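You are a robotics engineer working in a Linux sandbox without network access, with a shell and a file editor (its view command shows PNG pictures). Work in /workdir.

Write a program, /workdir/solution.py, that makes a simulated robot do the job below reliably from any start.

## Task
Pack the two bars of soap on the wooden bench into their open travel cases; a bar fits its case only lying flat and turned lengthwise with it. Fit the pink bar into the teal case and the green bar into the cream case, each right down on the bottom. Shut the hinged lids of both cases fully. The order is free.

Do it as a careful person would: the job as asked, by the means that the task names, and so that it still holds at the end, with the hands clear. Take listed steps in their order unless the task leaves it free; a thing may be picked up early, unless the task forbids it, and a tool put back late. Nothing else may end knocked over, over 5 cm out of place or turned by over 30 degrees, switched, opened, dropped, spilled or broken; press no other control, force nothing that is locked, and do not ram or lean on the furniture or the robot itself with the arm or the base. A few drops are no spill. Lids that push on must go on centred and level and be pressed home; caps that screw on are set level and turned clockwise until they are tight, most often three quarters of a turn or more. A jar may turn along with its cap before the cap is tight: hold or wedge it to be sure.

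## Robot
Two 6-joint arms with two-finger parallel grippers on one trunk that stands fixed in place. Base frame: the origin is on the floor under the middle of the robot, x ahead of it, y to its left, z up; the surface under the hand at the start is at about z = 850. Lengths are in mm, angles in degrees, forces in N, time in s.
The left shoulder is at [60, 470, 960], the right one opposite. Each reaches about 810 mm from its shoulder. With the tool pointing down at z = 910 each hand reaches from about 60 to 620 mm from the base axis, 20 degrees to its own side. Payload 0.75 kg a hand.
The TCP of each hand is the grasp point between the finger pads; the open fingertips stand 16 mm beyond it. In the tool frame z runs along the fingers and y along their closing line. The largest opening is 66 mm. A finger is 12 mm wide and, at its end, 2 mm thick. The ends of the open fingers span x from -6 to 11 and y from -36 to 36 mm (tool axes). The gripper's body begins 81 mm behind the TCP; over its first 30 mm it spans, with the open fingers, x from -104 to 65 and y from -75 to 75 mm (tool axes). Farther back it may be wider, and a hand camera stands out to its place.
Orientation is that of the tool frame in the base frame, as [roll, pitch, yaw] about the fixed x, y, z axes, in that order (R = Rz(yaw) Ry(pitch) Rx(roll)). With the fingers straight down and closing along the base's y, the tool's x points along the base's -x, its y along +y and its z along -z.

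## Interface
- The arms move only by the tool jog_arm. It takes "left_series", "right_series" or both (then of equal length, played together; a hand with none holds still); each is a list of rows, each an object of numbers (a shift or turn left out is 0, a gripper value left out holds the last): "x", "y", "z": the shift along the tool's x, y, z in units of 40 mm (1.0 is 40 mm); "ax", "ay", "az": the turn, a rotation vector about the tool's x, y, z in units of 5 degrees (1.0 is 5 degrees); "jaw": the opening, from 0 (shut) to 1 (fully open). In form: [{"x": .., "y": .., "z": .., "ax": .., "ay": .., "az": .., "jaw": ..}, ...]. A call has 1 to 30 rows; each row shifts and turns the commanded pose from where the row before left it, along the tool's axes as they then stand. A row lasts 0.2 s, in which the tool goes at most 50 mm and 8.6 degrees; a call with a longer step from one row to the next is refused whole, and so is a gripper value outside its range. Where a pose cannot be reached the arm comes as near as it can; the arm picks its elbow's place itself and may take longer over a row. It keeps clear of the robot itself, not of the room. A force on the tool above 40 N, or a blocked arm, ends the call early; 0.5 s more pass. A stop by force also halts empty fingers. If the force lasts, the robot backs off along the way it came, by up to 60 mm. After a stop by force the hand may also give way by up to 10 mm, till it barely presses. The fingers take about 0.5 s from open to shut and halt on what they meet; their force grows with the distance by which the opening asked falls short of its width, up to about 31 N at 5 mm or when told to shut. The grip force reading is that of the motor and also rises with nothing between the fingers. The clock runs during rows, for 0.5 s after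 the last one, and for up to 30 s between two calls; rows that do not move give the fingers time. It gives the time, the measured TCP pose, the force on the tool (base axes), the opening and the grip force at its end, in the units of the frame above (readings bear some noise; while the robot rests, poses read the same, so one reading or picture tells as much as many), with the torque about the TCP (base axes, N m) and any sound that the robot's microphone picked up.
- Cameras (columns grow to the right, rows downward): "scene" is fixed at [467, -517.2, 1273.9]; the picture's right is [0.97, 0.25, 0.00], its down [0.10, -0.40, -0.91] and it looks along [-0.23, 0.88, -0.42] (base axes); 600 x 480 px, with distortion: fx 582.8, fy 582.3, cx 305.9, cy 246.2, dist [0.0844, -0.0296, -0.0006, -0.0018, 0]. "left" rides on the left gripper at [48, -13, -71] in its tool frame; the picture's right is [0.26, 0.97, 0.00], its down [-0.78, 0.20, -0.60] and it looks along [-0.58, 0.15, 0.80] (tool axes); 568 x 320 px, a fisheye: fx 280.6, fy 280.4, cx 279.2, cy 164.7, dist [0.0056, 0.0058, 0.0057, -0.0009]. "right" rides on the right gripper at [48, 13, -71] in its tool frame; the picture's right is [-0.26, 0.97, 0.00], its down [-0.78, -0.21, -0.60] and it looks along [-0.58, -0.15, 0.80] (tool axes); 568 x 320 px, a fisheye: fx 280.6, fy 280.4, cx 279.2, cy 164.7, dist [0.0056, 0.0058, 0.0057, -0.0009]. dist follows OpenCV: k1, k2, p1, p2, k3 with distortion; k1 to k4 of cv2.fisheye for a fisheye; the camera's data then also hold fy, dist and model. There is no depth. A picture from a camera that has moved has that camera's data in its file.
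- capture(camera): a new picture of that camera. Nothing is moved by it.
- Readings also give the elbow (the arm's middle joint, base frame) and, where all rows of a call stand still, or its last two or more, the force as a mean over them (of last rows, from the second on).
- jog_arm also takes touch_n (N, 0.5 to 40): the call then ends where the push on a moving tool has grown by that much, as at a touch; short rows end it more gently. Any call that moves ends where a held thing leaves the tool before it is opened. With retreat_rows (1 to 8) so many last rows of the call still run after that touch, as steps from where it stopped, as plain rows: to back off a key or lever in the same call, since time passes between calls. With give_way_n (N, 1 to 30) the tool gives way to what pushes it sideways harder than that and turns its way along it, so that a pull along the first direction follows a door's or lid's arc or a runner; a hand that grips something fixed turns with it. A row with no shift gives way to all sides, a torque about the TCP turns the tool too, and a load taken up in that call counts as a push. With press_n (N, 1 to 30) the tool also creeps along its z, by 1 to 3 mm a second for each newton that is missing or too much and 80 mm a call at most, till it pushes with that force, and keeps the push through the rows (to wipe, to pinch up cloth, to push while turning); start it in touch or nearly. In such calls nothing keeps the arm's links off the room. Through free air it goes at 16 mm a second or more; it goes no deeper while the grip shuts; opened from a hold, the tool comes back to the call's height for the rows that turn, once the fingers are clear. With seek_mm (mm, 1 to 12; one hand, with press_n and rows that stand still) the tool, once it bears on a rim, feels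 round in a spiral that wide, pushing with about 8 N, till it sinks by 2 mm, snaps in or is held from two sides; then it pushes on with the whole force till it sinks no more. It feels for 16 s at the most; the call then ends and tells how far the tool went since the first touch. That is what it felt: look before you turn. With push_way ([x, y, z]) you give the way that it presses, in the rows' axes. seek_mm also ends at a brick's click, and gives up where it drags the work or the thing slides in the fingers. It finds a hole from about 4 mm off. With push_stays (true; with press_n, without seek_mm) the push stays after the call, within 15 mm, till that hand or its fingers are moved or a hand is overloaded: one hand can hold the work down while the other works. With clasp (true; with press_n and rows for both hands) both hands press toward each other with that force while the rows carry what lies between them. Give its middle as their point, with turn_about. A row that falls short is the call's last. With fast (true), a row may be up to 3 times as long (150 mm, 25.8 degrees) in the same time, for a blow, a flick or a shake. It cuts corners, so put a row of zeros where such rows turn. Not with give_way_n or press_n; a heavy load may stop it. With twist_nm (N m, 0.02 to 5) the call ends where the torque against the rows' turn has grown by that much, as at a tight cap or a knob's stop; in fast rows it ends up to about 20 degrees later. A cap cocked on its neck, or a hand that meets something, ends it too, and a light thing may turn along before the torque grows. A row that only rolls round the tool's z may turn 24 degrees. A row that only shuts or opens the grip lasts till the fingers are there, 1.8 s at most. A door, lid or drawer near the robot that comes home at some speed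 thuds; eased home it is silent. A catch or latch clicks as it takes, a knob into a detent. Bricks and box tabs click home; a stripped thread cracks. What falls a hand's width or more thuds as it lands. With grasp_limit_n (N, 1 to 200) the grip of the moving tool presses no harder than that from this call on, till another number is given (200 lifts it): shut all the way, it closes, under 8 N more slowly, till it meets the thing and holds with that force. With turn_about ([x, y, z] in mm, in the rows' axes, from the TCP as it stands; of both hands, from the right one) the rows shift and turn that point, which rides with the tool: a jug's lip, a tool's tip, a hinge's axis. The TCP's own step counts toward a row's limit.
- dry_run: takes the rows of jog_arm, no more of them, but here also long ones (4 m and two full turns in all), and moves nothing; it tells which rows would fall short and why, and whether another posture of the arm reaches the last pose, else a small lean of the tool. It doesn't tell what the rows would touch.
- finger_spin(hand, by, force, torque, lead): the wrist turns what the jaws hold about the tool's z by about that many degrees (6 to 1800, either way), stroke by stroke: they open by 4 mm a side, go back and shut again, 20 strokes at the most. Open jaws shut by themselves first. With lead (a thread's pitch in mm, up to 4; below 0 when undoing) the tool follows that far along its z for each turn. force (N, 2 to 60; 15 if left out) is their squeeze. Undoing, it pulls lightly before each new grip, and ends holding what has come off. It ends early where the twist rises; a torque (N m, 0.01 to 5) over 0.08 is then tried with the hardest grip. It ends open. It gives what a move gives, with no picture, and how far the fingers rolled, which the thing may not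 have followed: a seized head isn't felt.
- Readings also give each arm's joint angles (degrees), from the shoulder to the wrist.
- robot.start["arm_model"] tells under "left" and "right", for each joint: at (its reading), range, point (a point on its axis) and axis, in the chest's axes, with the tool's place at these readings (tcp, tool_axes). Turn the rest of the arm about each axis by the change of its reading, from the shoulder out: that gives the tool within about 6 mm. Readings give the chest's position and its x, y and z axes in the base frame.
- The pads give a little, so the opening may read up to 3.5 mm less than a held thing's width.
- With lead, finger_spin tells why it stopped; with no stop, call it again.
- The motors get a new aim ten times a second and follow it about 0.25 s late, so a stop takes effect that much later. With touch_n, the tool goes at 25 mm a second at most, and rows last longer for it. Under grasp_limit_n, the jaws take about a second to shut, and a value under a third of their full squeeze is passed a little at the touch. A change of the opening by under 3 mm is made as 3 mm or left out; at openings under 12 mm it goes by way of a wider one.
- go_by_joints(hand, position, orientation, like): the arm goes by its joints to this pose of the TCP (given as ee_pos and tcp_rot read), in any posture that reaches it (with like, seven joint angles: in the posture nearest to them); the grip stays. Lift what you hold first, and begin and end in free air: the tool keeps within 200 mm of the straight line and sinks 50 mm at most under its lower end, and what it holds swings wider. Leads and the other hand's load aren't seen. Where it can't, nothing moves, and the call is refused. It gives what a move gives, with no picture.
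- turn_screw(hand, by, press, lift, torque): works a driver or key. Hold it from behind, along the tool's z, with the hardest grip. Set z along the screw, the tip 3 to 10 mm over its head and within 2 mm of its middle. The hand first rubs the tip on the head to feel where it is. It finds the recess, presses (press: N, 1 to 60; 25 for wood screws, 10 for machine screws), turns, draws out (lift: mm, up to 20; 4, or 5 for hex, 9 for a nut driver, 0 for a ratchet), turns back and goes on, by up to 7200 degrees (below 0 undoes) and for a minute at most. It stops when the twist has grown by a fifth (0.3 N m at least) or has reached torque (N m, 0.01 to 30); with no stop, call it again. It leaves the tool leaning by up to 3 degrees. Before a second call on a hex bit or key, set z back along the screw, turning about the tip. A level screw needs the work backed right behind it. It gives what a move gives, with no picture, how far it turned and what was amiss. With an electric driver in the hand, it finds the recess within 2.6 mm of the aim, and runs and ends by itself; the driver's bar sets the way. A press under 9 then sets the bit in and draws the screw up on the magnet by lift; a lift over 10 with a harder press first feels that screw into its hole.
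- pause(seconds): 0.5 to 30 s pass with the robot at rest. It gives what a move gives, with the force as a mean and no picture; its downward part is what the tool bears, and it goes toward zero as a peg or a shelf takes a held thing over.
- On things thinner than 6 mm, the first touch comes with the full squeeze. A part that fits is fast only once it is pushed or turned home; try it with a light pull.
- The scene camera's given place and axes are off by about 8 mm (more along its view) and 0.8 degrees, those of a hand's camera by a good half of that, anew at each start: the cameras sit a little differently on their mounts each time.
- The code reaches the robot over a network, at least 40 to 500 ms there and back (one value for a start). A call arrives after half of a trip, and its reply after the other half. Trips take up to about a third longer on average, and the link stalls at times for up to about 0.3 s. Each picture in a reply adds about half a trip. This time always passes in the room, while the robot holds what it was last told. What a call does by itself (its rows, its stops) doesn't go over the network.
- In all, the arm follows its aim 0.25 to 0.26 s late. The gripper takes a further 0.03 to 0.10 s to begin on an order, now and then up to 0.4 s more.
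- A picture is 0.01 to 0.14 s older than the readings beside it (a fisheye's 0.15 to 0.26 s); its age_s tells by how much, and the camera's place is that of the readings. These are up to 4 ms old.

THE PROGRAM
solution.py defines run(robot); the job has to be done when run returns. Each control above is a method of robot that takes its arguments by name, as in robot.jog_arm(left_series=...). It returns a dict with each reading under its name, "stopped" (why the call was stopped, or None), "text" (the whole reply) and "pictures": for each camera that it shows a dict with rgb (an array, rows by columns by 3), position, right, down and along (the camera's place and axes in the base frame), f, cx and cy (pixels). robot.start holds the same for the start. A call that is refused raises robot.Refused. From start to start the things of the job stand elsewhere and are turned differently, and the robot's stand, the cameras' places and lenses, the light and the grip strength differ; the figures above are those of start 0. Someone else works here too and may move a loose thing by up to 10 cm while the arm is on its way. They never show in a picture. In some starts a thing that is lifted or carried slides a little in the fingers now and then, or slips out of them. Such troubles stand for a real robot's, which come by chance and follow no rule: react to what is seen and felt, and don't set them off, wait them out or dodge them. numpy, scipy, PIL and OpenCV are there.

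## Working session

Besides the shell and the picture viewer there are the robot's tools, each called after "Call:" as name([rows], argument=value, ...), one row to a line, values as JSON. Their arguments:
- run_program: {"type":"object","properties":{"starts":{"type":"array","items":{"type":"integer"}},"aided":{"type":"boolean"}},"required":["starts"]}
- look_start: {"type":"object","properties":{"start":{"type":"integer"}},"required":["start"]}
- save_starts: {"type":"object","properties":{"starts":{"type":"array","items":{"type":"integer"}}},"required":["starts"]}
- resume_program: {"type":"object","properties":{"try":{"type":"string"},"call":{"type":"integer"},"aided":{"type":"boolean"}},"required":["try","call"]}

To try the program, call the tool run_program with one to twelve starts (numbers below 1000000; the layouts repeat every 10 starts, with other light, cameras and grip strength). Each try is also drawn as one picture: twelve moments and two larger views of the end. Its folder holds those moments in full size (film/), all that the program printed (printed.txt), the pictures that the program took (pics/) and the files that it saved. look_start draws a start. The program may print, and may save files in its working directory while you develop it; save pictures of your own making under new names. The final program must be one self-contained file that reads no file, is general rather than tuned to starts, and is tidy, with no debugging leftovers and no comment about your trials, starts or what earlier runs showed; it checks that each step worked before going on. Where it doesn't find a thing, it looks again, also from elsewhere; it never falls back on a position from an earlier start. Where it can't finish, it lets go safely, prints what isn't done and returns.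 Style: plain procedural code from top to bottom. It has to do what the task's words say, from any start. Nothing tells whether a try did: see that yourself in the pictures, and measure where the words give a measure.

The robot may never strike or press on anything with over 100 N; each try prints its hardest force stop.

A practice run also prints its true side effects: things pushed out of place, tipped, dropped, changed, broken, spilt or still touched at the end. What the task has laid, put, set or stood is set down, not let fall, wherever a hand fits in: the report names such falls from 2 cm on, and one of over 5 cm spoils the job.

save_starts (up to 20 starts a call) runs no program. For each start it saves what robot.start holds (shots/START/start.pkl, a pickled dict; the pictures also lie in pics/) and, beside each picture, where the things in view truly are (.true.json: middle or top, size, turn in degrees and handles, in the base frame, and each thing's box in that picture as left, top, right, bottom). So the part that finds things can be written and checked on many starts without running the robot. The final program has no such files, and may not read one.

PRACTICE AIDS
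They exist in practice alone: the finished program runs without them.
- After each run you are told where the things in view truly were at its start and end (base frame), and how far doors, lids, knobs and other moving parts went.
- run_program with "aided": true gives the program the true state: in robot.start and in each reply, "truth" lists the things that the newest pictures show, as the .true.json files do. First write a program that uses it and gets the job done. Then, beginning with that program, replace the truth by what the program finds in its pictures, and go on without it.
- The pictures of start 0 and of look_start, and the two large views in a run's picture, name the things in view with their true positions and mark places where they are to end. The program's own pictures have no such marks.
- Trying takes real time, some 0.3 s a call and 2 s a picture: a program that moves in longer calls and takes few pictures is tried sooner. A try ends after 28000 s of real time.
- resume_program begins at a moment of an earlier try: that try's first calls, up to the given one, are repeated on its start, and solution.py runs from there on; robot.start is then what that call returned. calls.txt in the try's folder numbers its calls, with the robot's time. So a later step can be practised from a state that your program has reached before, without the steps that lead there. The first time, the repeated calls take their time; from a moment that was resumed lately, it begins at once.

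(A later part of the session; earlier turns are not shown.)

```bash
cd /workdir && cat src/p5_task.py
```

```text
# ---------------------------------------------------------------- moving a bar

CARRY_HEIGHT = 45.0
GRIP_DEPTH = 15.0
PITCHES = range(0, 40, 5)


def strain(world, arm, poses, boxes, points):
    """How awkward these poses are for an arm; infinite if it cannot take them or is not clear."""
    cost = 0.0
    for pose in poses:
        joints = solve(world, arm, pose)
        room = -1 if joints is None else clearance(pose, boxes, points)
        if room < 3 or lowest(pose, boxes) < BENCH + 3:
            return np.inf
        stretch = stretch_of(arm, pose) - EASY_STRETCH
        excess = [stretch, 4 * (stretch - 14), 15 - room, 4 * (6 - room), 0.1 * (abs(joints[5]) - 60), 4 * (4 - slack_of(arm, joints))]
        cost = max(cost, np.maximum(excess, 0).sum())
    return cost


def cheapest(options):
    return min((option for option in options if np.isfinite(option.cost)), key=lambda option: option.cost, default=None)


def with_tips_at(pose, height):
    """The same pose with the lowest corner of the fingers at this height."""
    return raised(pose, height - apply(pose, np.vstack(finger_parts(2 * BAR_HALF[1])))[:, 2].min())


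def top_face(pose):
    return max(FACES, key=lambda face: (pose @ face)[2, 2])


def grip_pose(pitch, depth=GRIP_DEPTH):
    """The tool's pose in the frame of a bar's top face, with the fingers on either side of it."""
    return with_tips_at(DOWN @ frame(turn=(0, -pitch, 0)) @ frame(-FINGERTIP), -depth)


def best_grip(world, arm, bar, lying, pitch):
    """The best way to hold a bar that lies at this pose, or None. Where its middle is hemmed in, it is
    taken nearer to an end, then less deep, and then with the fingers so close that they just brush a case."""
    points, face = obstacles(world, bar), top_face(lying)
    width = 2 * np.abs(face[:3, 1]) @ BAR_HALF
    for (spare, brush), depth, far in itertools.product(((16, 0), (6, 16)), (GRIP_DEPTH, 9), (0, 15, 27)):
        grips = [frame((shift, 0, 0), (0, 0, turn)) @ grip_pose(pitch, depth) for shift in {far, -far} for turn in (0, 180)]
        ways = [[lying @ face @ raised(grip, height) for height in (0, 20, CARRY_HEIGHT)] for grip in grips]
        costs = [strain(world, arm, poses, hand_boxes(width + spare - brush), points) for poses in ways]
        if np.isfinite(min(costs)):
            return SimpleNamespace(cost=min(costs) + 2 * far + 10 * (GRIP_DEPTH - depth + brush),
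                                   grip=face @ grips[np.argmin(costs)], width=width, gap=width + spare)
    return None


def drop_pose(world, case, held, way):
    """The tool's pose with the held bar in the mouth of a case. The fingers stay just over the rim:
    between the bar and the walls they would wedge and lift the case."""
    return with_tips_at(own_pose(case, world.state) @ way @ inv(held), BENCH + CASE_RIM + 2)


def over(pose, held, height=CARRY_HEIGHT):
    """The same pose with the held bar so high over the bench."""
    return raised(pose, BENCH + height - apply(pose @ held, BAR_SHAPE)[:, 2].min())


def best_drop(world, arm, bar, held):
    """The best way to bring a bar that is held so into its case, level or with one end a little ahead, or None."""
    boxes, points = hand_boxes(2 * BAR_HALF[1]), obstacles(world, bar, bar.case)
    options = []
    for turn, slope in itertools.product((0, 180), (0, 5, -5, 10, -10)):
        way = frame(turn=(0, 0, turn)) @ frame(turn=(0, slope, 0))
        pose = drop_pose(world, bar.case, held, way)
        cost = strain(world, arm, [pose, over(pose, held)], boxes, points) + 4 * abs(slope)
        options.append(SimpleNamespace(cost=cost, way=way, pose=pose))
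    return cheapest(options)


def plans_for(world, bar):
    """The arms and pitches of the grip with which a bar can be put into its case."""
    drops = [(arm, pitch, best_drop(world, arm, bar, inv(FACES[0] @ grip_pose(pitch)))) for arm in world.arms for pitch in PITCHES]
    return [SimpleNamespace(cost=drop.cost + 0.6 * pitch, arm=arm, pitch=pitch, drop=drop) for arm, pitch, drop in drops if drop]


def relays(world):
    """Plans that only take a bar up, so as to lay it down elsewhere."""
    return [SimpleNamespace(cost=0.6 * pitch, arm=arm, pitch=pitch, drop=None) for arm in world.arms for pitch in range(0, 60, 10)]


def best_plan(world, bar, lying, plans):
    """The best of these plans for a bar that lies at this pose, with its grip, or None."""
    grips = [(plan, best_grip(world, plan.arm, bar, lying, plan.pitch)) for plan in plans]
    return cheapest(SimpleNamespace(**{**vars(plan), **vars(grip), "cost": plan.cost + grip.cost}) for plan, grip in grips if grip)


def lift(world, arm):
    """Takes the held bar up to carrying height, drawing it out sideways from under an open lid."""
    here, held = tool_pose(arm, world.state), own_pose(arm.load, world.state)
    boxes, points, options = hand_boxes(arm.gap, held), obstacles(world), []
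    for aside in ring((20, 40), 45):
        goal = frame(aside) @ over(here, held)
        room = min(clearance(goal, boxes, points), 12) + min(clearance((here + goal) / 2, boxes, points), 6)
        options.append(SimpleNamespace(cost=np.inf if solve(world, arm, goal) is None else 0.1 * norm(aside) - room, goal=goal))
    best = cheapest(options)
    return bool(best) and step(world, arm, best.goal, pace=12)


def pick(world, bar, plan):
    """Takes a bar up to carrying height; tells whether it is seen in the hand there."""
    arm, grip, anchor = plan.arm, plan.grip, bar.anchor
    if anchor is None or not inspect(world, arm, bar, own_pose(bar, world.state) @ grip) or bar.anchor is not anchor:
        return False
    lying = own_pose(bar, world.state)
    up = (lying @ top_face(lying))[:3, 2]
    set_gap(world, arm, plan.gap)
    if not travel(world, arm, frame(CARRY_HEIGHT * up) @ lying @ grip):
        return False
    for height in (28, 12, 0):
        if bar not in observe(world, arm) or not descend(world, arm, own_pose(bar, world.state) @ grip, height, up):
            return False
    held = inv(tool_pose(arm, world.state)) @ own_pose(bar, world.state)
    held[1, 3] = 0
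    set_thing(world, bar, held, [2, 2, 2, 2, 3, 3, 0], holder=arm)
    arm.load, arm.load_width, bar.handled = bar, plan.width, True
    set_gap(world, arm, 0)
    if arm.load and arm.gap > arm.load_width + 2:
        let_go(world, arm)
    return bool(arm.load) and lift(world, arm) and bar in observe(world, arm)


def release(world, arm):
    """Opens the fingers over the rim; if the walls stop them, they let off and try again higher up."""
    let_go(world, arm)
    for _ in range(3):
        set_gap(world, arm, 58)
        if arm.gap > 56.5:
            break
        set_gap(world, arm, arm.gap - 3)
        step(world, arm, raised(tool_pose(arm, world.state), 5), pace=6)


def bareness(world, point, size):
    """The share of bare wood in a square of this size round a point."""
    return np.sum(world.bare[np.abs(MAP_GRID - point)[..., :2].max(-1) < size / 2]) * (CELL / size) ** 2


def lookout(world, arm, goal, far):
    """The best pose about so far from one over the case, at which the held bar leaves the case in view, or None:
    ahead of the case or toward its end on the camera's side, and if possible over bare wood."""
    case, held = own_pose(arm.load.case, world.state), own_pose(arm.load, world.state)
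    boxes, points, options = hand_boxes(arm.gap, held), obstacles(world), []
    for along, ahead in ((0, 1), (0.7, 0.7), (1.35, 0.15)):
        pose = frame(far * case[:3, :2] @ [along * np.sign(case[:3, 0] @ goal[:3, 0]), -ahead]) @ goal
        cost = strain(world, arm, [pose], boxes, points) + 12 * along - 0.6 * far * bareness(world, pose[:3, 3], 70)
        options.append(SimpleNamespace(cost=cost, pose=pose))
    best = cheapest(options)
    return best and best.pose


def place(world, arm, bar, far):
    """Carries the held bar to its case, looking from so far off, and sets it in.
    It keeps the bar if it loses sight of either of them."""
    case, seen = bar.case, []
    for distance in (far, 0.45 * far, 0):
        held = arm.load and own_pose(bar, world.state)
        drop = arm.load and not is_lost(case) and best_drop(world, arm, bar, held)
        if not drop:
            return
        goal = lookout(world, arm, over(drop.pose, held), distance) if distance else over(drop.pose, held)
        arrived = goal is not None and travel(world, arm, goal)
        seen = observe(world, arm) if arrived else []
        if arrived and case not in seen and distance < far:
            return
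    for underside in (CASE_RIM + 8, CASE_RIM - 3, 0, 0):
        if not arm.load or case not in seen or bar not in seen:
            return
        pose = drop_pose(world, case, own_pose(bar, world.state), drop.way)
        height = (over(pose, own_pose(bar, world.state), underside) - pose)[2, 3]
        if height <= 0 and norm(miss(world, arm, pose)) < 2.5:
            break
        if not descend(world, arm, pose, max(height, 0)):
            return
        seen = observe(world, arm)
    if arm.load and not is_lost(case):
        release(world, arm)
        loosen(world, case.slots, [2, 2, 0, 0, 0, 2, 2])
        set_thing(world, bar, own_pose(case, world.state) @ SEAT, [4, 3, 4, 4, 4, 4, 0])


def bare_spots(world, point):
    """Poses for a bar on bare wood and well clear of the other things, the nearest to a point first."""
    things = obstacles(world)
    places = sorted(MAP_GRID[::10, ::10].reshape(-1, 3), key=lambda place: norm(place - point))
    places = [place[:2] for place in places if bareness(world, place, 120) > 0.9 and np.all(norm((things - place)[:, :2], axis=1) > 65)]
    return [frame((*place, BENCH + BAR_HALF[2]), (0, 0, yaw)) for place in places for yaw in range(0, 360, 45)]


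def lay_down(world, arm):
    """Lays the held bar on bare wood, if possible where an arm that reaches its case can take it.
    A bar that is held on edge is leaned over so far that it comes to lie flat."""
    bar, held = arm.load, own_pose(arm.load, world.state)
    lean, gap = frame(turn=(-50 * round(held[2, 1]), 0, 0)), arm.load_width + 16
    boxes, points, plans = hand_boxes(gap), obstacles(world), [] if is_lost(bar.case) else plans_for(world, bar)
    goals = ((spot, over(spot @ lean @ inv(held), held)) for spot in bare_spots(world, tool_pose(arm, world.state)[:3, 3]))
    goals = ((spot, goal) for spot, goal in goals if strain(world, arm, [goal, over(goal, held, 0)], boxes, points) < 15)
    goals, handy = itertools.tee(goals)
    handy = ((spot, goal) for spot, goal in handy if best_plan(world, bar, spot, plans))
    for _, goal in itertools.chain(itertools.islice(handy, 8), itertools.islice(goals, 8)):
        if not arm.load or travel(world, arm, goal):
            break
    for height in (10, 0):
        observe(world, arm)
        if arm.load:
            here, held = tool_pose(arm, world.state), own_pose(bar, world.state)
            over_case = clearance(over(here, held, 0), hand_boxes(arm.gap, held), obstacles(world)) < 1
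            step(world, arm, over(here, held, height + CASE_RIM * over_case), pace=8)
    if arm.load:
        let_go(world, arm)
        set_gap(world, arm, gap)
        step(world, arm, tool_pose(arm, world.state) @ frame((0, 0, -25)), pace=8)


def transfer(world, bar):
    """One try at getting a bar into its case or, if that takes two grips, flat on the bench near it.
    Tells whether the bar could be gripped as it lay."""
    case, lying = bar.case, own_pose(bar, world.state)
    plans = plans_for(world, bar) if top_face(lying) is FACES[0] else []
    plan = best_plan(world, bar, lying, plans) or best_plan(world, bar, lying, relays(world))
    if not plan or not use(world, plan.arm):
        return False
    arm, anchor = plan.arm, case.anchor
    if plan.drop:
        inspect(world, arm, case, plan.drop.pose)
    if case.anchor is anchor and pick(world, bar, plan) and plan.drop:
        case.handled = True
        for far in (75, 55, 0):
            place(world, arm, bar, far)
            if arm.load:
                lift(world, arm)
    if arm.load:
        lay_down(world, arm)
    withdraw(world, arm, 55)
    set_gap(world, arm, FULL_GAP)
    withdraw(world, arm, 105)
    return True


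def look_over(world, bar):
    """Finds out from two sides how a bar has come to lie, and makes sure of its case if that stands apart."""
    for thing, swing in ((bar, 25), (bar, -25), (bar.case, 0)):
        if locate(world, [bar.case, bar]) and (thing is bar or apart(world, bar, thing) > 40):
            arm = nearest_arm(world, place_of(world, thing))
            if use(world, arm):
                inspect(world, arm, thing, swing=swing)


def is_seated(world, bar):
    """Tells whether a bar lies flat and lengthwise on the bottom of its case."""
    if bar.anchor is None or bar.case.anchor is None:
        return bar.done
    pose = inv(own_pose(bar.case, world.state) @ SEAT) @ own_pose(bar, world.state)
    return np.all(np.abs(pose[:3, 3]) < (9, 8, 7)) and np.all(np.abs(np.diag(pose)) > np.cos(np.radians(10)))


# ---------------------------------------------------------------- pushing with the shut fingers

def finger_front(orientation, way, height):
    """How far the shut fingers stand out along a level way at this height over their tips."""
    corners = apply(orientation, np.array(finger_parts(0)[:2]) - FINGERTIP)
    tips, roots = corners[:, :4].reshape(-1, 3), corners[:, 4:].reshape(-1, 3)
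    part = np.maximum((height - tips[:, 2]) / (roots[:, 2] - tips[:, 2]), 0)
    return np.max((tips + part[:, None] * (roots - tips)) @ way)


def best_stroke(world, thing, way, stroke):
    """The arm and the orientation that suit a push on a thing along a level way best, or None.
    For an orientation, stroke gives the tool's poses: over the start, at the start, and onward."""
    boxes, points, body = hand_boxes(0), obstacles(world, thing), body_of(world, thing)
    options = []
    for arm, tilt, swing in itertools.product(world.arms, range(0, 60, 10), (0, 45, -45, 90, -90)):
        orientation = facing(arm, place_of(world, thing), tilt, swing)
        poses = stroke(orientation)
        overhang = -np.degrees(np.arcsin(orientation[:3, 2] @ way))
        cost = 0.3 * tilt + 0.5 * max(overhang, 0) + 0.05 * abs(swing) + 8 * arm.parked
        cost += max(20 - clearance(poses[1], boxes[:2], body), 0) + strain(world, arm, poses[:2] + poses[3::4], boxes, points)
        options.append(SimpleNamespace(cost=cost, arm=arm, orientation=orientation, stroke=stroke))
    return cheapest(options)


def begin_stroke(world, thing, plan):
    """Brings the shut fingers to the start of a stroke; tells whether the thing is still where it was."""
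    arm, anchor = plan.arm, thing.anchor
    if not inspect(world, arm, thing, plan.orientation) or thing.anchor is not anchor:
        return False
    set_gap(world, arm, 0)
    if not travel(world, arm, plan.stroke(plan.orientation)[0]):
        return False
    observe(world, arm)
    return thing.anchor is anchor and move(world, arm, plan.stroke(plan.orientation)[1], pace=12, within=3)


def run_stroke(world, plan):
    path = joint_path(world, plan.arm, plan.stroke(plan.orientation)[2:])
    return bool(path) and drive(world, plan.arm, path, learn=False)


def end_stroke(world, plan, shift):
    """Draws the fingers back along themselves and by this shift, and opens them."""
    step(world, plan.arm, frame(shift - 40 * plan.orientation[:3, 2]) @ tool_pose(plan.arm, world.state))
    set_gap(world, plan.arm, FULL_GAP)


def bar_stroke(world, bar, way, orientation):
    """Tool poses that bring the shut fingers down beside a bar and push it just under its top."""
    shape = apply(own_pose(bar, world.state), BAR_SHAPE)
    touch = shape.mean(0)
    touch += way * (np.min((shape - touch) @ way) - finger_front(orientation, way, 10))
    touch[2] = shape[:, 2].max() - 8
    tips = [touch + way * along for along in range(-8, 56, 4)]
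    return [placed(orientation, FINGERTIP, tip) for tip in [tips[0] - 35 * orientation[:3, 2]] + tips]


def nudge(world, bar):
    """Pushes a bar that lies too close to a case along its length, to where it can be gripped."""
    lying = own_pose(bar, world.state)
    along = unit(lying[:3, 0] * [1, 1, 0])
    ways = [way for way in (along, -along) if bareness(world, lying[:3, 3] + 70 * way, 40) > 0.6
            and best_plan(world, bar, frame(55 * way) @ lying, relays(world))]
    plan = cheapest(filter(None, (best_stroke(world, bar, way, partial(bar_stroke, world, bar, way)) for way in ways)))
    if plan and apart(world, bar, bar.case) > 40 and use(world, plan.arm):
        if begin_stroke(world, bar, plan):
            run_stroke(world, plan)
            bar.handled = True
            lose(bar, np.r_[tool_pose(plan.arm, world.state)[:2, 3], BENCH])
        end_stroke(world, plan, np.zeros(3))


def lid_stroke(world, case, end, along, orientation):
    """Tool poses that bring the shut fingers down behind the lid and then turn it to the end angle.
    While the lid leans back they rise faster than its tab, for a level push would jam it."""
    pose, start, tips = own_pose(case, world.state), lid_angle(case, world.state), []
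    for angle in np.linspace(start, end, 14):
        tip, tab = apply(lid_frame(angle), [(along, -55, LID_THICKNESS), (0, -73, 4.7)])
        tip[2] -= np.interp(angle, [90, LID_OPEN], [0, 20])
        tip[1] = max(tip[1] + 4 * np.sin(np.radians(angle)), tab[1] + finger_front(orientation, -pose[:3, 1], tab[2] - tip[2]))
        tips.append(tip)
    ready = apply(pose, tips[0] + apply(frame(turn=(-min(start, 90), 0, 0)), (0, 0, 7)))
    above = ready - orientation[:3, 2] * (50 if start > 100 else 30)
    return [placed(orientation, FINGERTIP, tip) for tip in [above, ready, *apply(pose, tips)]]


def shut(world, bar):
    """One stroke on the lid over a seated bar: an open lid is first stood up, and then pressed shut.
    Where its middle is out of reach, the lid is pushed nearer to an end."""
    case = bar.case
    end, back = 80 * (lid_angle(case, world.state) > 100), own_pose(case, world.state)[:3, 1]
    plans = (best_stroke(world, case, -back, partial(lid_stroke, world, case, end, along)) for along in (0, 28, -28))
    plan = next(filter(None, plans), None)
    if not plan or not use(world, plan.arm):
        return
    arm = plan.arm
    if begin_stroke(world, case, plan) and is_seated(world, bar):
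        bar.anchor, bar.done, arm.heard = None, True, ""
        home = plan.stroke(plan.orientation)[-1]
        pressed = run_stroke(world, plan) and end == 0
        for depth in (3, 7, 12):
            if pressed and "click" not in arm.heard:
                step(world, arm, raised(home, -depth), pace=6, learn=False)
        world.state[case.slots[6]] = end
        loosen(world, case.slots, [3, 3, 0, 0, 0, 3, 8])
    end_stroke(world, plan, back * (10 if end else 0))
    if end == 0 and all(inspect(world, arm, case, swing=swing) for swing in (30, -30)):
        case.done = bar.done and lid_angle(case, world.state) < 2.5


# ---------------------------------------------------------------- the job

def run(robot):
    world = make_world(robot)
    for arm in world.arms:
        calibrate_camera(world, make_view(arm, robot.start["pictures"][arm.hand]))
    locate(world, list(world.things.values()))
    pairs = [(world.things[bar], world.things[case]) for bar, case in PAIRS]
    for bar, case in 2 * pairs:
        for _ in range(8):
            if case.done or not locate(world, [case, bar]):
                break
            if is_seated(world, bar):
                shut(world, bar)
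                continue
            if plans_for(world, bar) and not transfer(world, bar):
                nudge(world, bar)
            look_over(world, bar)
    for arm in world.arms:
        park(world, arm)
    for bar, case in pairs:
        if not is_seated(world, bar):
            print(f"Not done: the {bar.name} is not in the {case.name}.")
        if not case.done:
            print(f"Not done: the {case.name} is not shut.")
```

```bash
cd /workdir && cat tr.sh tr2.sh; ls runs | tail -12; ls runs/023_start61; grep -n "teal" runs/023_start61/trace.txt | head -80
```

```text
#!/bin/bash
# condensed trace: tr.sh RUN from to
grep -v -e "^ *locate" -e "= locate True" -e "= look_over" -e "anchor_aim" -e "= lift" -e "= release" -e "set_gap .* 66.0" runs/$1/trace.txt | grep -v -E "^ *(travel|step).*-> True" | sed -E 's/ +/ /g; s/TRUE.*//; s/ F \[.*\]//; s/\. /. /g; s/\[ /[/g' | cut -c1-${4:-210} | sed -n "${2:-1},${3:-9999}p"
#!/bin/bash
grep -E "transfer (pink|green)|^ pick|= pick False|FAULT|STOPPED|^SEATED|lay_down (left|right)|^nudge|^shut|FOUND (pink|green)|place (left|right)|CRASH" runs/$1/trace.txt | sed -E 's/ +/ /g; s/TRUE.*//; s/REL.*//; s/ BAR.*//; s/lid[-0-9.]+//g; s/\[ /[/g; s/obs([0-9]+) #[0-9]+ .*(FOUND (pink|green)[^|]*).*/obs\1 \2/; s/stopped in row ([0-9]+) \((.*) hand\): (.{20}).*/row \1 \2 \3/' | cut -c1-120 | sed -n "${2:-1},${3:-9999}p"
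021_start56
021_start57
022_start60
022_start65
022_start66
023_start35
023_start61
023_start63
023_start64
023_start68
023_start69
replay
calls.txt
film
film.png
log.pkl
o000.jpg
o001.jpg
o002.jpg
o003.jpg
o004.jpg
o005.jpg
o006.jpg
o007.jpg
o008.jpg
o009.jpg
o010.jpg
o011.jpg
o012.jpg
o013.jpg
o014.jpg
o015.jpg
o016.jpg
o017.jpg
o018.jpg
o019.jpg
o020.jpg
o021.jpg
o022.jpg
o023.jpg
o024.jpg
o025.jpg
o026.jpg
o027.jpg
o028.jpg
o029.jpg
o030.jpg
o031.jpg
o032.jpg
o033.jpg
o034.jpg
o035.jpg
o036.jpg
o037.jpg
o038.jpg
o039.jpg
o040.jpg
o041.jpg
o042.jpg
o043.jpg
o044.jpg
o045.jpg
o046.jpg
o047.jpg
o048.jpg
o049.jpg
o050.jpg
o051.jpg
o052.jpg
o053.jpg
o054.jpg
o055.jpg
o056.jpg
o057.jpg
o058.jpg
o059.jpg
o060.jpg
o061.jpg
o062.jpg
o063.jpg
o064.jpg
o065.jpg
o066.jpg
o067.jpg
o068.jpg
o069.jpg
o070.jpg
o071.jpg
o072.jpg
o073.jpg
o074.jpg
o075.jpg
o076.jpg
o077.jpg
o078.jpg
o079.jpg
o080.jpg
o081.jpg
o082.jpg
pics
printed.txt
snaps.pkl
solution.py
trace.txt
1:locate [pink bar,teal case,green bar,cream case]
6: obs0 #5 no pink  | no teal  | FOUND green [248.4 -66.8 863. ]y-5 [0. 0.] | no cream   TRUE lid125.3 lid125.3 [449.0, 254.0, 865.0] y109
8: obs1 #7 green 0.67/1.00/1.7 | no pink  | no teal  | FOUND cream [488.5  32.4 850. ]y20 [0. 0.]  lid125.7 TRUE lid125.3 lid125.3 [449.0, 254.0, 865.0] y109
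10: obs2 #9 green 1.00/0.97/1.3 | cream 1.00/0.97/0.7 | no pink  | FOUND teal  [441.5 262.3 850. ]y110 [0. 0.]  lid125.8 lid124.2 TRUE lid125.3 lid125.3 [449.0, 254.0, 865.0] y109 [494.0, 17.0, 865.0] y18
13: obs3 #12 teal  1.00/0.90/1.3 | green 0.57/1.00/0.4! | no green | cream 0.30/0.52/0.6! | no cream | FOUND pink  [303.4 462.2 863. ]y37 [0. 0.]  lid124.4 TRUE lid125.3 lid125.3 [449.0, 254.0, 865.0] y109
15:locate [teal case,pink bar]
19: obs4 #14 teal  0.86/0.95/2.6 | cream 0.86/0.80/1.2  lid125.2 lid126.2 TRUE lid125.3 lid125.3 [449.0, 254.0, 865.0] y109
22:  obs5 #16 pink  1.00/1.00/1.0 | teal  0.24/1.00/0.5  lid125.3 TRUE lid125.3 lid125.3 [449.0, 254.0, 865.0] y109
40: obs10 #30 pink  0.78/1.00/0.5 | teal  0.22/0.91/0.9 | cream 0.39/0.81/1.3 held [ 0.   0.2 -2.4] [ 0.1  0.1 -0.1] gap 49.1 lid125.3 lid126.3 
52: locate [teal case,pink bar]
54:  obs11 #37 teal  0.93/0.22/2.1! | FOUND teal  [416.1 248.3 850. ]y101 [0. 0.] | FOUND pink  [483.3 290.8 863.7]y97 [ 2.4 -0.8]  lid125.9 BAR [483.3 290.8 863.7] y97 [ 2.4 -0.8] true [482.0, 285.0, 863.0] y96.0 
57: obs12 #39 teal  0.18/1.00/1.1 | cream 0.12/0.70/0.7 | pink  1.00/0.99/1.4  lid125.9 lid126.3 BAR [483.8 290.8 863.5] y97 [ 1.3 -0.4] true [482.0, 285.0, 863.0] y96.0 
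58: locate [teal case,pink bar]
61: obs13 #41 teal  0.56/0.89/2.2 | cream 0.22/0.74/2.7 | pink  1.00/0.99/1.8  lid125.7 lid126.4 BAR [483.  290.8 863.4] y97 [ 1.2 -0.7] true [482.0, 285.0, 863.0] y96.0 
62: locate [teal case,pink bar]
65: obs14 #43 teal  0.81/0.95/2.0 | cream 0.62/0.71/1.6 | pink  0.30/0.93/0.9  lid125.2 lid126.1 BAR [482.8 290.6 863.4] y97 [ 1.3 -0.7] true [482.0, 285.0, 863.0] y96.0 
67:locate [teal case,pink bar]
72: obs15 #45 teal  0.89/0.96/2.5 | green 0.17/0.00/0.0! | cream 1.00/0.80/1.4 | pink  0.75/0.97/1.6  lid125.4 lid132.3 BAR [482.8 290.4 863.8] y97 [ 0.9 -0.3] true [482.0, 285.0, 863.0] y96.0 
75:  obs16 #47 teal  0.37/0.73/1.4 | cream 1.00/0.76/1.1 | pink  1.00/1.00/1.1  lid125.3 lid132.5 BAR [482.5 290.4 863.6] y97 [ 0.7 -0.1] true [482.0, 285.0, 863.0] y96.0 
78:  obs17 #49 teal  0.47/0.76/1.0 | cream 1.00/0.76/0.7 | pink  1.00/1.00/1.1  lid125.3 lid132.4 BAR [482.5 290.4 863.5] y97 [ 0.5 -0.1] true [482.0, 285.0, 863.0] y96.0 
80:  obs18 #51 teal  0.42/0.71/0.5 | cream 1.00/0.82/1.1 | pink  1.00/1.00/1.4  lid125.3 lid132.3 BAR [482.5 290.3 863.5] y97 [ 0.4 -0. ] true [482.0, 285.0, 863.0] y96.0 
82:  obs19 #53 teal  0.32/0.75/0.6 | cream 1.00/0.73/1.3 | pink  1.00/0.97/1.9  lid125.3 lid132.3 BAR [482.6 290.3 863.5] y97 [0.4 0.1] true [482.0, 285.0, 863.0] y96.0 
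88:  obs20 #57 pink  0.82/0.99/0.2 | teal  0.39/0.93/0.5 | cream 0.91/0.74/0.5 held [-25.5   0.2  12. ] [  0.2 -25.   -0.2] gap 49.1 lid125.3 lid132.4 
92:  obs21 #59 pink  0.82/0.98/0.2 | teal  0.34/0.96/0.4 | cream 0.95/0.78/0.7 held [-25.6   0.2  12. ] [  0.1 -24.9  -0. ] gap 49.1 lid125.4 lid132.4 
94:  obs22 #61 pink  0.82/0.99/0.2 | teal  0.36/0.84/0.7 | cream 0.83/0.66/0.8 | no cream held [-25.6   0.1  12.1] [  0.1 -24.9   0. ] gap 49.1 lid125.4 lid132.4 
96:  obs23 #63 pink  0.82/0.98/0.3 | teal  0.42/0.84/1.0 | cream 0.85/0.69/0.7 | no cream held [-25.5   0.1  12. ] [  0.1 -25.   -0.1] gap 49.1 lid125.4 lid132.4 REL est [ 0.   0.8 58.7] true [-1.   0.2 58. ] dyaw 0
98:  obs24 #65 pink  0.82/0.99/0.3 | teal  0.45/0.76/0.6 | cream 0.87/0.67/0.4 | no cream held [-25.5   0.2  11.9] [  0.  -25.1  -0. ] gap 49.1 lid125.4 lid132.4 REL est [ 0.5 -0.2 51. ] true [ 0. -0. 50.] dyaw 0
100:  obs25 #67 pink  0.83/0.96/0.4 | teal  0.46/0.79/0.6 | cream 1.00/0.80/0.7 held [-25.6   0.2  12. ] [ -0.1 -25.   -0.1] gap 49.1 lid125.4 lid131.7 REL est [ 0.2  0.2 39.6] true [-1.   0.2 39. ] dyaw 0
102:  obs26 #69 pink  0.82/0.91/0.4 | teal  0.45/0.76/1.0 | cream 1.00/0.82/0.7 held [-25.6   0.1  12. ] [  0.1 -25.   -0. ] gap 49.1 lid125.4 lid131.9 REL est [-0.5 -0.1 34.3] true [-1.   0.2 33. ] dyaw 0
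116: locate [teal case,pink bar]
119: obs27 #75 teal  0.92/1.00/1.5 | pink  0.69/1.00/0.7  lid125.1 BAR [413.2 247.3 868.6] y101 [-0.1 -0.6] true [413.0, 242.0, 867.0] y101.0 
120: locate [teal case,pink bar]
123: obs28 #77 teal  0.77/0.90/1.9 | cream 0.98/0.80/3.0 | pink  1.00/0.95/1.1  lid125.6 lid131.9 BAR [414.  246.6 868.4] y101 [ 0.  -0.5] true [413.0, 242.0, 867.0] y101.0 
124: locate [teal case,pink bar]
127:locate [teal case,pink bar]
131: begin_stroke teal case {'cost': '0.0', 'arm': 'left', 'orientation': '[0. 0. 0.]y148', 'stroke': 'f'}
133:  obs29 #79 teal  0.76/0.95/1.3 | cream 0.60/0.63/0.3 | pink  0.68/0.99/1.0  lid125.5 lid132.0 BAR [414.  246.7 868.6] y101 [ 0.2 -0.6] true [413.0, 242.0, 867.0] y101.0 
136:  obs30 #82 teal  0.25/1.00/1.0 | green 0.55/0.89/2.9 | pink  0.18/1.00/0.5!  lid125.5 TRUE lid125.4 lid125.3 [413.0, 243.0, 865.0] y101 [494.0, 17.0, 865.0] y18
143:locate [teal case,pink bar]
146: begin_stroke teal case {'cost': '0.0', 'arm': 'left', 'orientation': '[0. 0. 0.]y148', 'stroke': 'f'}
148:  obs31 #88 teal  1.00/0.98/1.2 | green 0.24/0.50/1.1! | cream 0.63/0.70/1.7 | no cream  lid80.1 lid132.0 TRUE lid79.8 lid125.3 [413.0, 243.0, 865.0] y101
151:  obs32 #91 teal  0.64/0.99/0.9  lid79.9 TRUE lid79.8 lid125.3 [413.0, 243.0, 865.0] y101 [494.0, 17.0, 865.0] y18
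158: obs33 #97 teal  1.00/0.92/0.9 | cream 0.15/1.00/0.9!  lid-2.1 TRUE lid-0.0 lid125.3 [413.0, 243.0, 865.0] y101 [494.0, 17.0, 865.0] y18
160: obs34 #99 teal  1.00/0.87/1.5 | cream 1.00/0.79/1.4  lid-1.9 lid132.0 TRUE lid-0.0 lid125.3 [413.0, 243.0, 865.0] y101
167: obs35 #102 teal  0.74/1.00/2.0 | cream 0.93/0.89/1.6  lid-1.5 lid125.2 TRUE lid-0.0 lid125.3 [494.0, 17.0, 865.0] y18 [413.0, 243.0, 865.0] y101
170:  obs36 #104 teal  0.12/0.94/1.2! | green 1.00/0.00/0.0! | FOUND green [ 350.6 -122.8  863. ]y-9 [0. 0.] | cream 0.24/0.85/0.6  lid125.3 TRUE lid-0.0 lid125.3 [494.0, 17.0, 865.0] y18 [413.0, 243.0, 865.0] y101
179: obs37 #108 teal  0.30/1.00/0.7! | no teal  | green 1.00/1.00/1.0 | cream 0.70/0.91/1.7  lid125.3 TRUE lid-0.0 lid125.3 [494.0, 17.0, 865.0] y18 [413.0, 243.0, 865.0] y101
193: obs40 #114 teal  0.71/0.97/1.0 | cream 0.91/0.89/0.8  lid-1.5 lid125.3 TRUE lid-0.0 lid125.3 [494.0, 17.0, 865.0] y18 [413.0, 243.0, 865.0] y101
234: obs49 #139 teal  0.49/0.94/0.7 | cream 0.51/0.99/1.3 | green 1.00/1.00/0.6  lid-1.5 lid125.1 BAR [495.1 -38.6 870.3] y-168 [ 1.5 -9. ] true [492.0, -41.0, 871.0] y12.0 
245: obs51 #143 teal  0.58/0.98/0.8 | cream 0.91/0.85/1.1 | green 0.66/1.00/0.7  lid-1.5 lid125.1 BAR [495.6 -38.3 870. ] y-168 [ 1.7 -9.7] true [492.0, -41.0, 871.0] y12.0 
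248:  obs52 #145 teal  0.16/1.00/0.6! | cream 0.49/0.85/0.9 | green 1.00/1.00/1.0  lid125.1 BAR [495.7 -38.3 870.1] y-168 [ 1.8 -9.8] true [492.0, -41.0, 871.0] y12.0 
297: obs60 #173 teal  0.24/1.00/0.4! | cream 0.78/0.97/0.6 | green 1.00/1.00/1.0  lid125.1 BAR [ 443.3 -120.6  861.7] y180 [ 0.5 -0.6] true [439.0, -124.0, 863.0] y180.0 
312: obs63 #179 teal  0.59/0.98/0.6 | cream 0.92/0.86/0.6 | green 0.82/0.99/1.4  lid-1.4 lid125.2 BAR [ 443.3 -121.1  862.6] y-180 [-0.2  0.2] true [439.0, -124.0, 863.0] y180.0 
359: obs75 #209 teal  0.52/0.91/1.0 | cream 0.98/0.93/1.4 | green 0.65/0.98/0.8  lid-1.4 lid125.9 BAR [490.2  36.6 867. ] y11 [-0.1 -0.9] true [488.0, 34.0, 867.0] y-170.0 
363: obs76 #211 teal  0.95/0.91/0.9 | cream 0.75/0.94/1.2 | green 0.72/0.92/0.7  lid-1.4 lid126.2 BAR [489.9  36.7 866.9] y10 [ 0.  -0.8] true [488.0, 34.0, 867.0] y-170.0 
399: obs81 #232 teal  0.42/0.87/0.9 | cream 1.00/0.90/0.6  lid-1.4 lid0.9 TRUE lid-0.0 lid-0.0 [486.0, 34.0, 865.0] y10 [413.0, 243.0, 865.0] y101
404:END teal case [413.9 246.4 850. ]y101 -1.4
```

```bash
cd /workdir && cat src/dbg.py; awk 'length > 120 {print FILENAME": "FNR": "length}' src/p*.py
```

```text
# ======== development wrapper
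import pickle as _pk, time as _tm, traceback as _tb
_LOG=[]; _W=[None]; _DEPTH=[0]; _N=[0,0]; _OBS=[]
np.set_printoptions(suppress=True,linewidth=220,precision=1)
def _p(*a): print(' '*_DEPTH[0]+' '.join(str(x) for x in a))
def _s(v):
    if callable(v): return 'f'
    if isinstance(v,SimpleNamespace): return getattr(v,'name',None) or getattr(v,'hand',None) or ('' if hasattr(v,'robot') else str({k:_s(x) for k,x in vars(v).items()}))
    if isinstance(v,np.ndarray): return str(v[:3,3])+'y%.0f'%yaw_of(v) if v.shape==(4,4) else str(v)
    if isinstance(v,(list,tuple)): return '['+','.join(_s(x) for x in v)+']' if len(v)<7 else '[..]'
    return '%.1f'%v if isinstance(v,float) else str(v)
_pick=pick
def pick(world,bar,plan):
    _p('pick',plan.arm.hand,bar.name,_s(plan.grip),'pitch',plan.pitch,'gap %.0f'%plan.gap,'drop',bool(plan.drop)); _DEPTH[0]+=1; r=_pick(world,bar,plan); _DEPTH[0]-=1; _p('= pick',r); return r
def _wrap(name,quiet=False):
    if name not in globals(): return
    f=globals()[name]
    def g(*a,**k):
        if not quiet: _p(name,*[_s(x) for x in a[1:]],*['%s=%s'%(n,_s(x)) for n,x in k.items()]); _DEPTH[0]+=1
        r=f(*a,**k)
        if not quiet: _DEPTH[0]-=1; _p('=',name,_s(r))
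        elif name in('step','travel'): _p(name,_s(a[2]),'->',r,'miss',miss(a[0],a[1],a[2]),'F',np.array(_LOG[-1][2].get(a[1].hand+'_force',[0])),'#%d'%_N[0])
        else: _p(name,*[_s(x) for x in a[1:]],'->',_s(r),'gap',a[1].gap if hasattr(a[1],'gap') else '')
        return r
    globals()[name]=g
for _n in 'transfer lift place shut locate lay_down release nudge look_over begin_stroke'.split(): _wrap(_n)
for _n in 'step travel set_gap anchor_aim'.split(): _wrap(_n,True)
_is_seated=is_seated
_track,_search,_observe,_make_world,_run,_make_view=track,search,observe,make_world,run,make_view
_V=[None]
def make_view(arm,picture): _V[0]=_make_view(arm,picture); return _V[0]
def track(world,view,thing):
    r=_track(world,view,thing)
    if r.in_view>.1: _OBS.append('%s %.2f/%.2f/%.1f%s'%(thing.name[:5],r.in_view,r.support,r.surprise,'' if convincing(thing,r) else '!'))
    return r
def search(world,view,thing,*a):
    r=_search(world,view,thing,*a); _OBS.append('FOUND %s %s %s'%(thing.name[:5],_s(own_pose(thing,world.state)),np.degrees(np.arcsin(own_pose(thing,world.state)[2,1::-1]))) if r else 'no '+thing.name[:5]); return r
def is_seated(world,bar):
    r=_is_seated(world,bar)
    if bar.anchor is not None and bar.case.anchor is not None and bar.handled:
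        q=inv(own_pose(bar.case,world.state))@own_pose(bar,world.state); _p('SEATED',r,q[:3,3],np.degrees(np.arcsin([q[2,1],q[2,0],q[1,0]])))
    return r
def _snap(w):
    r=w.robot; w.robot=None; b=_pk.dumps(w); w.robot=r; return b
_SNAPS=[]
def observe(world,arm):
    _SNAPS.append((_N[0]+1,arm.hand,_snap(world)))
    _OBS.clear(); r=_observe(world,arm)
    held=''
    if arm.load: h=own_pose(arm.load,world.state); held='held %s %s gap %.1f'%(h[:3,3]-FINGERTIP,np.degrees([np.arcsin(h[2,1]),np.arcsin(h[2,0]),np.arcsin(h[1,0])]),arm.gap)
    lids=' '.join('lid%.1f'%lid_angle(t,world.state) for t in r if t.is_case)
    tr=''; T=_LOG[-1][2].get('truth')
    if T:
        T=T['things'] if isinstance(T,dict) else T
        if arm.load and arm.load.case.anchor is not None:
            b=apply(tool_pose(arm,world.state)@own_pose(arm.load,world.state),(0,0,0)); C=own_pose(arm.load.case,world.state)
            near=lambda n,p:min([t for t in T if t['name']==n and 'centre' in t],key=lambda t:norm(np.array(t['centre'])-p),default=None)
            tb,tc=near('soap bar',b),near('soap case',C[:3,3])
            if tb and tc:
                CT=frame((*tc['centre'][:2],850),(0,0,tc['yaw']))
                if norm(apply(inv(C),b))<60: tr='REL est %s true %s dyaw %d'%(apply(inv(C),b),apply(inv(CT),tb['centre']),(tb['yaw']-tc['yaw']+90)%180-90)
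        elif any(t.handled and not t.is_case and t.holder is None for t in r):
            for t in r:
                if t.handled and not t.is_case and t.holder is None:
                    P=own_pose(t,world.state); b=P[:3,3]; tb=min([x for x in T if x['name']=='soap bar' and 'centre' in x],key=lambda x:norm(np.array(x['centre'])-b),default={})
                    tr+='BAR %s y%.0f %s true %s y%s '%(b,yaw_of(P),np.degrees(np.arcsin(P[2,1::-1])),tb.get('centre'),tb.get('yaw'))
        else: tr='TRUE '+' '.join('%s y%d'%(t['centre'],t['yaw']) if t['name']=='soap case' else 'lid%s'%t.get('now') for t in T if t['name'].startswith('soap case') and 'centre' in t)
    _p('obs%d #%d'%(_N[1],_N[0]),' | '.join(_OBS),held,lids,tr)
    v=_V[0]; im=cv2.resize(v.picture['rgb'],None,fx=1.5,fy=1.5,interpolation=cv2.INTER_CUBIC)
    for t in world.things.values():
        if t.anchor is not None and t.holder in(None,arm):
            for _,px,_ in outlines(v,t,world.state):
                for q in px[::2]: cv2.circle(im,tuple(np.int32(np.clip((q+.5)*1.5,-99,9999)).tolist()),1,(0,0,255) if t in r else (255,0,0),-1)
    cv2.imwrite('o%03d.jpg'%_N[1],im[...,::-1]); _N[1]+=1
    return r
def make_world(robot): _W[0]=_make_world(robot); return _W[0]
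class _Robot:
    def __init__(s,r): s._r=r; s.start=r.start; s.Refused=r.Refused
    def __getattr__(s,n):
        def f(**k):
            try: r=getattr(s._r,n)(**k)
            except s.Refused as e: _p('REFUSED',n,e); _LOG.append((n,k,{'refused':str(e)})); raise
            _N[0]+=1; _LOG.append((n,k,r))
            if r.get('stopped'): _p('STOPPED #%d'%_N[0],r['stopped'])
            for key in r:
                if 'sound' in key or 'heard' in key: _p('SOUND #%d'%_N[0],r[key])
            return r
        return f
def run(robot):
    _LOG.clear(); _SNAPS.clear(); _N[:]=[0,0]; _DEPTH[0]=0; _LOG.append(('start',{},robot.start))
    import sys,io
    out=sys.stdout; sys.stdout=open('trace.txt','w'); t=_tm.process_time()
    try: _run(_Robot(robot))
    except Exception: _p('CRASH',_tb.format_exc())
    w=_W[0]
    for th in w.things.values():
        if th.anchor is not None: _p('END',th.name,_s(own_pose(th,w.state)),'%.1f'%lid_angle(th,w.state))
    for a in w.arms: _p('END',a.hand,w.state[a.slots])
    _p('cpu %.0f calls %d clock %s'%(_tm.process_time()-t,_N[0],[l[2].get('clock') for l in _LOG if 'clock' in l[2]][-1]))
    sys.stdout.close(); sys.stdout=out
    for l in open('trace.txt'):
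        if any(k in l for k in('CRASH','Error','Not done','Done','STOPPED','cpu')): print(l.strip())
    _pk.dump(_LOG,open('log.pkl','wb')); _pk.dump(_SNAPS,open('snaps.pkl','wb'))
_FAULT='@FAULT@'
_place=place; _HIT={}
def place(world,arm,bar,far):
    key=(id(world),bar.name)
    if _FAULT and key not in _HIT and arm.load:
        _HIT[key]=1
        rng=np.random.default_rng(int(world.robot.start['pictures']['left']['rgb'].sum())+len(bar.name))
        case=bar.case; held=own_pose(bar,world.state); drop=best_drop(world,arm,bar,held); C=own_pose(case,world.state)
        if _FAULT=='move':
            a=rng.uniform(0,6.28); case.anchor=frame(rng.uniform(30,95)*np.array([np.cos(a),np.sin(a),0]))@case.anchor@frame(turn=(0,0,rng.uniform(-15,15)))
            _p('FAULT move',_s(C),'->',_s(own_pose(case,world.state)))
        if _FAULT in('drop','side') and drop:
            for _ in range(140):
                d=np.array([rng.uniform(-8,8),-rng.uniform(5,55),0]) if rng.random()<.65 else np.array([rng.choice([-1,1])*rng.uniform(8,70),-rng.uniform(0,20),0])
                turn=(0,0,rng.normal(0,10))
                if _FAULT=='side': d=np.array([rng.uniform(-160,160),-rng.uniform(-100,160),0]); turn=(rng.choice([-1,1])*rng.uniform(38,45),0,rng.uniform(-90,90))
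                goal=over(C@frame(d,turn)@inv(C)@drop.pose,held,55 if _FAULT=='side' else 45)
                if (_FAULT!='side' or bareness(world,goal[:3,3],130)>.85) and solve(world,arm,goal) is not None and clearance(goal,hand_boxes(60),obstacles(world))>3 and travel(world,arm,goal): break
            _p('FAULT drop',d,turn); observe(world,arm)
            jog(world,arm,[{'jaw':62/66},{}]); jog(world,arm,[{'z':-.6},{'jaw':0},{}]); arm.aim=None
    return _place(world,arm,bar,far)

if _FAULT=='corner':
    _lid_stroke=lid_stroke
    def lid_stroke(world,case,end,along,orientation): return _lid_stroke(world,case,end,28 if end else along,orientation)
src/p1_base.py: 22: 121
src/p2_vision.py: 153: 125
src/p2_vision.py: 181: 124
src/p2_vision.py: 191: 126
src/p3_find.py: 22: 122
src/p3_find.py: 58: 122
src/p3_find.py: 125: 127
src/p4_move.py: 31: 142
src/p4_move.py: 109: 127
src/p4_move.py: 133: 125
src/p4_move.py: 161: 121
src/p4_move.py: 206: 122
src/p5_task.py: 19: 135
src/p5_task.py: 48: 124
src/p5_task.py: 82: 131
src/p5_task.py: 83: 129
src/p5_task.py: 88: 131
src/p5_task.py: 94: 131
src/p5_task.py: 104: 128
src/p5_task.py: 195: 136
src/p5_task.py: 205: 123
src/p5_task.py: 206: 121
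src/p5_task.py: 286: 126
src/p5_task.py: 346: 127
```

```bash
cd /workdir && sed -n 240,300p runs/023_start61/trace.txt | sed -E 's/ +/ /g' | cut -c1-230
```

```text
locate [cream case,green bar]
= locate True
SEATED False [ -5.5 -75.8 19.9] [ 1.9 -9.5 -1.9]
transfer green bar
 travel [397.7 46.3 933.6]y-170 -> True miss [ 1. -1.1 0.1] F [2.2 3.8 5.9] #142
 obs51 #143 teal 0.58/0.98/0.8 | cream 0.91/0.85/1.1 | green 0.66/1.00/0.7 lid-1.5 lid125.1 BAR [495.6 -38.3 870. ] y-168 [ 1.7 -9.7] true [492.0, -41.0, 871.0] y12.0 
 pick right green bar [-11.1 -0. 22.8]y-0 pitch 25 gap 66 drop True
 travel [408.7 -44.6 928.7]y-167 -> True miss [-1.1 0.5 2.1] F [ 9.7 18.4 -0.7] #144
 obs52 #145 teal 0.16/1.00/0.6! | cream 0.49/0.85/0.9 | green 1.00/1.00/1.0 lid125.1 BAR [495.7 -38.3 870.1] y-168 [ 1.8 -9.8] true [492.0, -41.0, 871.0] y12.0 
 set_gap right 66.0 -> None gap 65.9
 travel [494.6 -36.3 938.8]y-167 -> True miss [-0. 0.7 -0.4] F [-16.2 -20.4 -3.6] #146
 obs53 #147 cream 0.35/0.91/0.7 | green 0.52/1.00/1.1 lid125.1 BAR [495.7 -38.2 870.1] y-168 [ 1.9 -9.9] true [492.0, -41.0, 871.0] y12.0 
 step [497.6 -36.1 922. ]y-167 -> True miss [-0.9 0.7 0.7] F [1.6 5.2 5.8] #148
 obs54 #149 cream 0.29/0.91/1.1 | green 0.59/1.00/0.7 lid125.1 BAR [495.6 -38.2 870. ] y-168 [ 2. -9.9] true [492.0, -41.0, 871.0] y12.0 
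 step [500.2 -36. 906.2]y-167 -> True miss [-0.1 -1.1 -3.2] F [-3.2 -2.6 4.3] #150
 obs55 #151 cream 0.25/0.89/1.0 | green 0.66/0.98/0.8 lid125.1 BAR [495.6 -38.2 870. ] y-168 [ 2.2 -9.8] true [492.0, -41.0, 871.0] y12.0 
 step [502.4 -35.9 894.3]y-167 -> True miss [ 0.1 -0.5 -1. ] F [-3.2 -2.7 4.2] #152
 set_gap right 0 -> None gap 49.1
 lift right
 step [503.6 -34.9 936.9]y-167 -> True miss [-0.1 -1.4 -2.5] F [-2. -0.6 -9.3] #154
 = lift True
 obs56 #155 green 0.56/0.98/0.4 | cream 0.30/0.92/0.8 held [15.8 -0.1 -0.4] [ 0.2 -22.3 0.1] gap 49.1 lid125.1 
 = pick True
 place right green bar 75
 = place None
 lift right
 step [503.6 -36.3 939.1]y-167 -> True miss [-0.1 -0.1 0.3] F [ 2.3 3.2 -8.5] #156
 = lift True
 place right green bar 55
 = place None
 lift right
 step [503.5 -36.4 939.2]y-167 -> True miss [0.3 0.3 1. ] F [ 3.3 4.8 -8.3] #157
 = lift True
 place right green bar 0
 = place None
 lift right
 step [503.8 -36.1 939.2]y-167 -> True miss [-0.2 -0.6 -1.4] F [-3.9 -5. 1.6] #158
 = lift True
 lay_down right
 travel [ 428.3 -120.3 930.4]y0 -> True miss [-1.9 -1.5 -1.8] F [7.4 6.8 4.7] #160
 obs57 #161 green 0.55/1.00/0.8 | cream 0.22/0.75/0.4 held [15.7 -0.2 1.4] [ -0. -18.3 0.2] gap 49.1 lid125.1 
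 step [ 426.5 -121.5 899.2]y0 -> True miss [2.7 0.9 0.5] F [5.3 3.9 4.6] #162
 obs58 #163 green 0.55/1.00/0.3 | cream 0.16/0.65/0.5 held [15.7 -0.1 1.3] [ -0.3 -18.3 0.3] gap 49.1 lid125.1 
 step [ 428.9 -120.7 888.6]y0 -> True miss [1.2 0.1 0.1] F [4.5 4.4 4.6] #164
 set_gap right 66.0 -> None gap 65.9
 step [ 439.3 -121. 911.2]y0 -> True miss [-0.4 0.4 0.4] F [-25.8 -19. -4.4] #166
 = lay_down None
 step [ 438.8 -120.7 921.8]y1 -> True miss [-0.3 -0.7 -2.5] F [-21.9 -17.9 -5. ] #167
 set_gap right 66.0 -> None gap 65.9
 step [ 431.3 -128.1 971.8]y1 -> True miss [0.4 0.4 1.8] F [ 3.9 3.3 -6.4] #168
= transfer True
look_over green bar
 locate [cream case,green bar]
 travel [ 363.4 -157. 1018.5]y-137 -> True miss [ 1.5 -0.2 1.6] F [11.5 10. 2.5] #170
 obs59 #171 cream 0.70/0.93/0.8 | FOUND green [ 444. -120.4 860.3]y179 [ 0.9 -2. ] lid125.1 BAR [ 444. -120.4 860.3] y179 [ 0.9 -2. ] true [439.0, -124.0, 863.0] y180.0 
 = locate True
 travel [ 420.5 -151.1 958. ]y-113 -> True miss [-0.5 1.7 3.5] F [-14.9 -12.5 -3.4] #172
 obs60 #173 teal 0.24/1.00/0.4! | cream 0.78/0.97/0.6 | green 1.00/1.00/1.0 lid125.1 BAR [ 443.3 -120.6 861.7] y180 [ 0.5 -0.6] true [439.0, -124.0, 863.0] y180.0 
 locate [cream case,green bar]
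 = locate True
 travel [ 404.7 -122.4 959.4]y-163 -> True miss [-0.9 0.6 1.1] F [-15. -15.8 -6.6] #174
```

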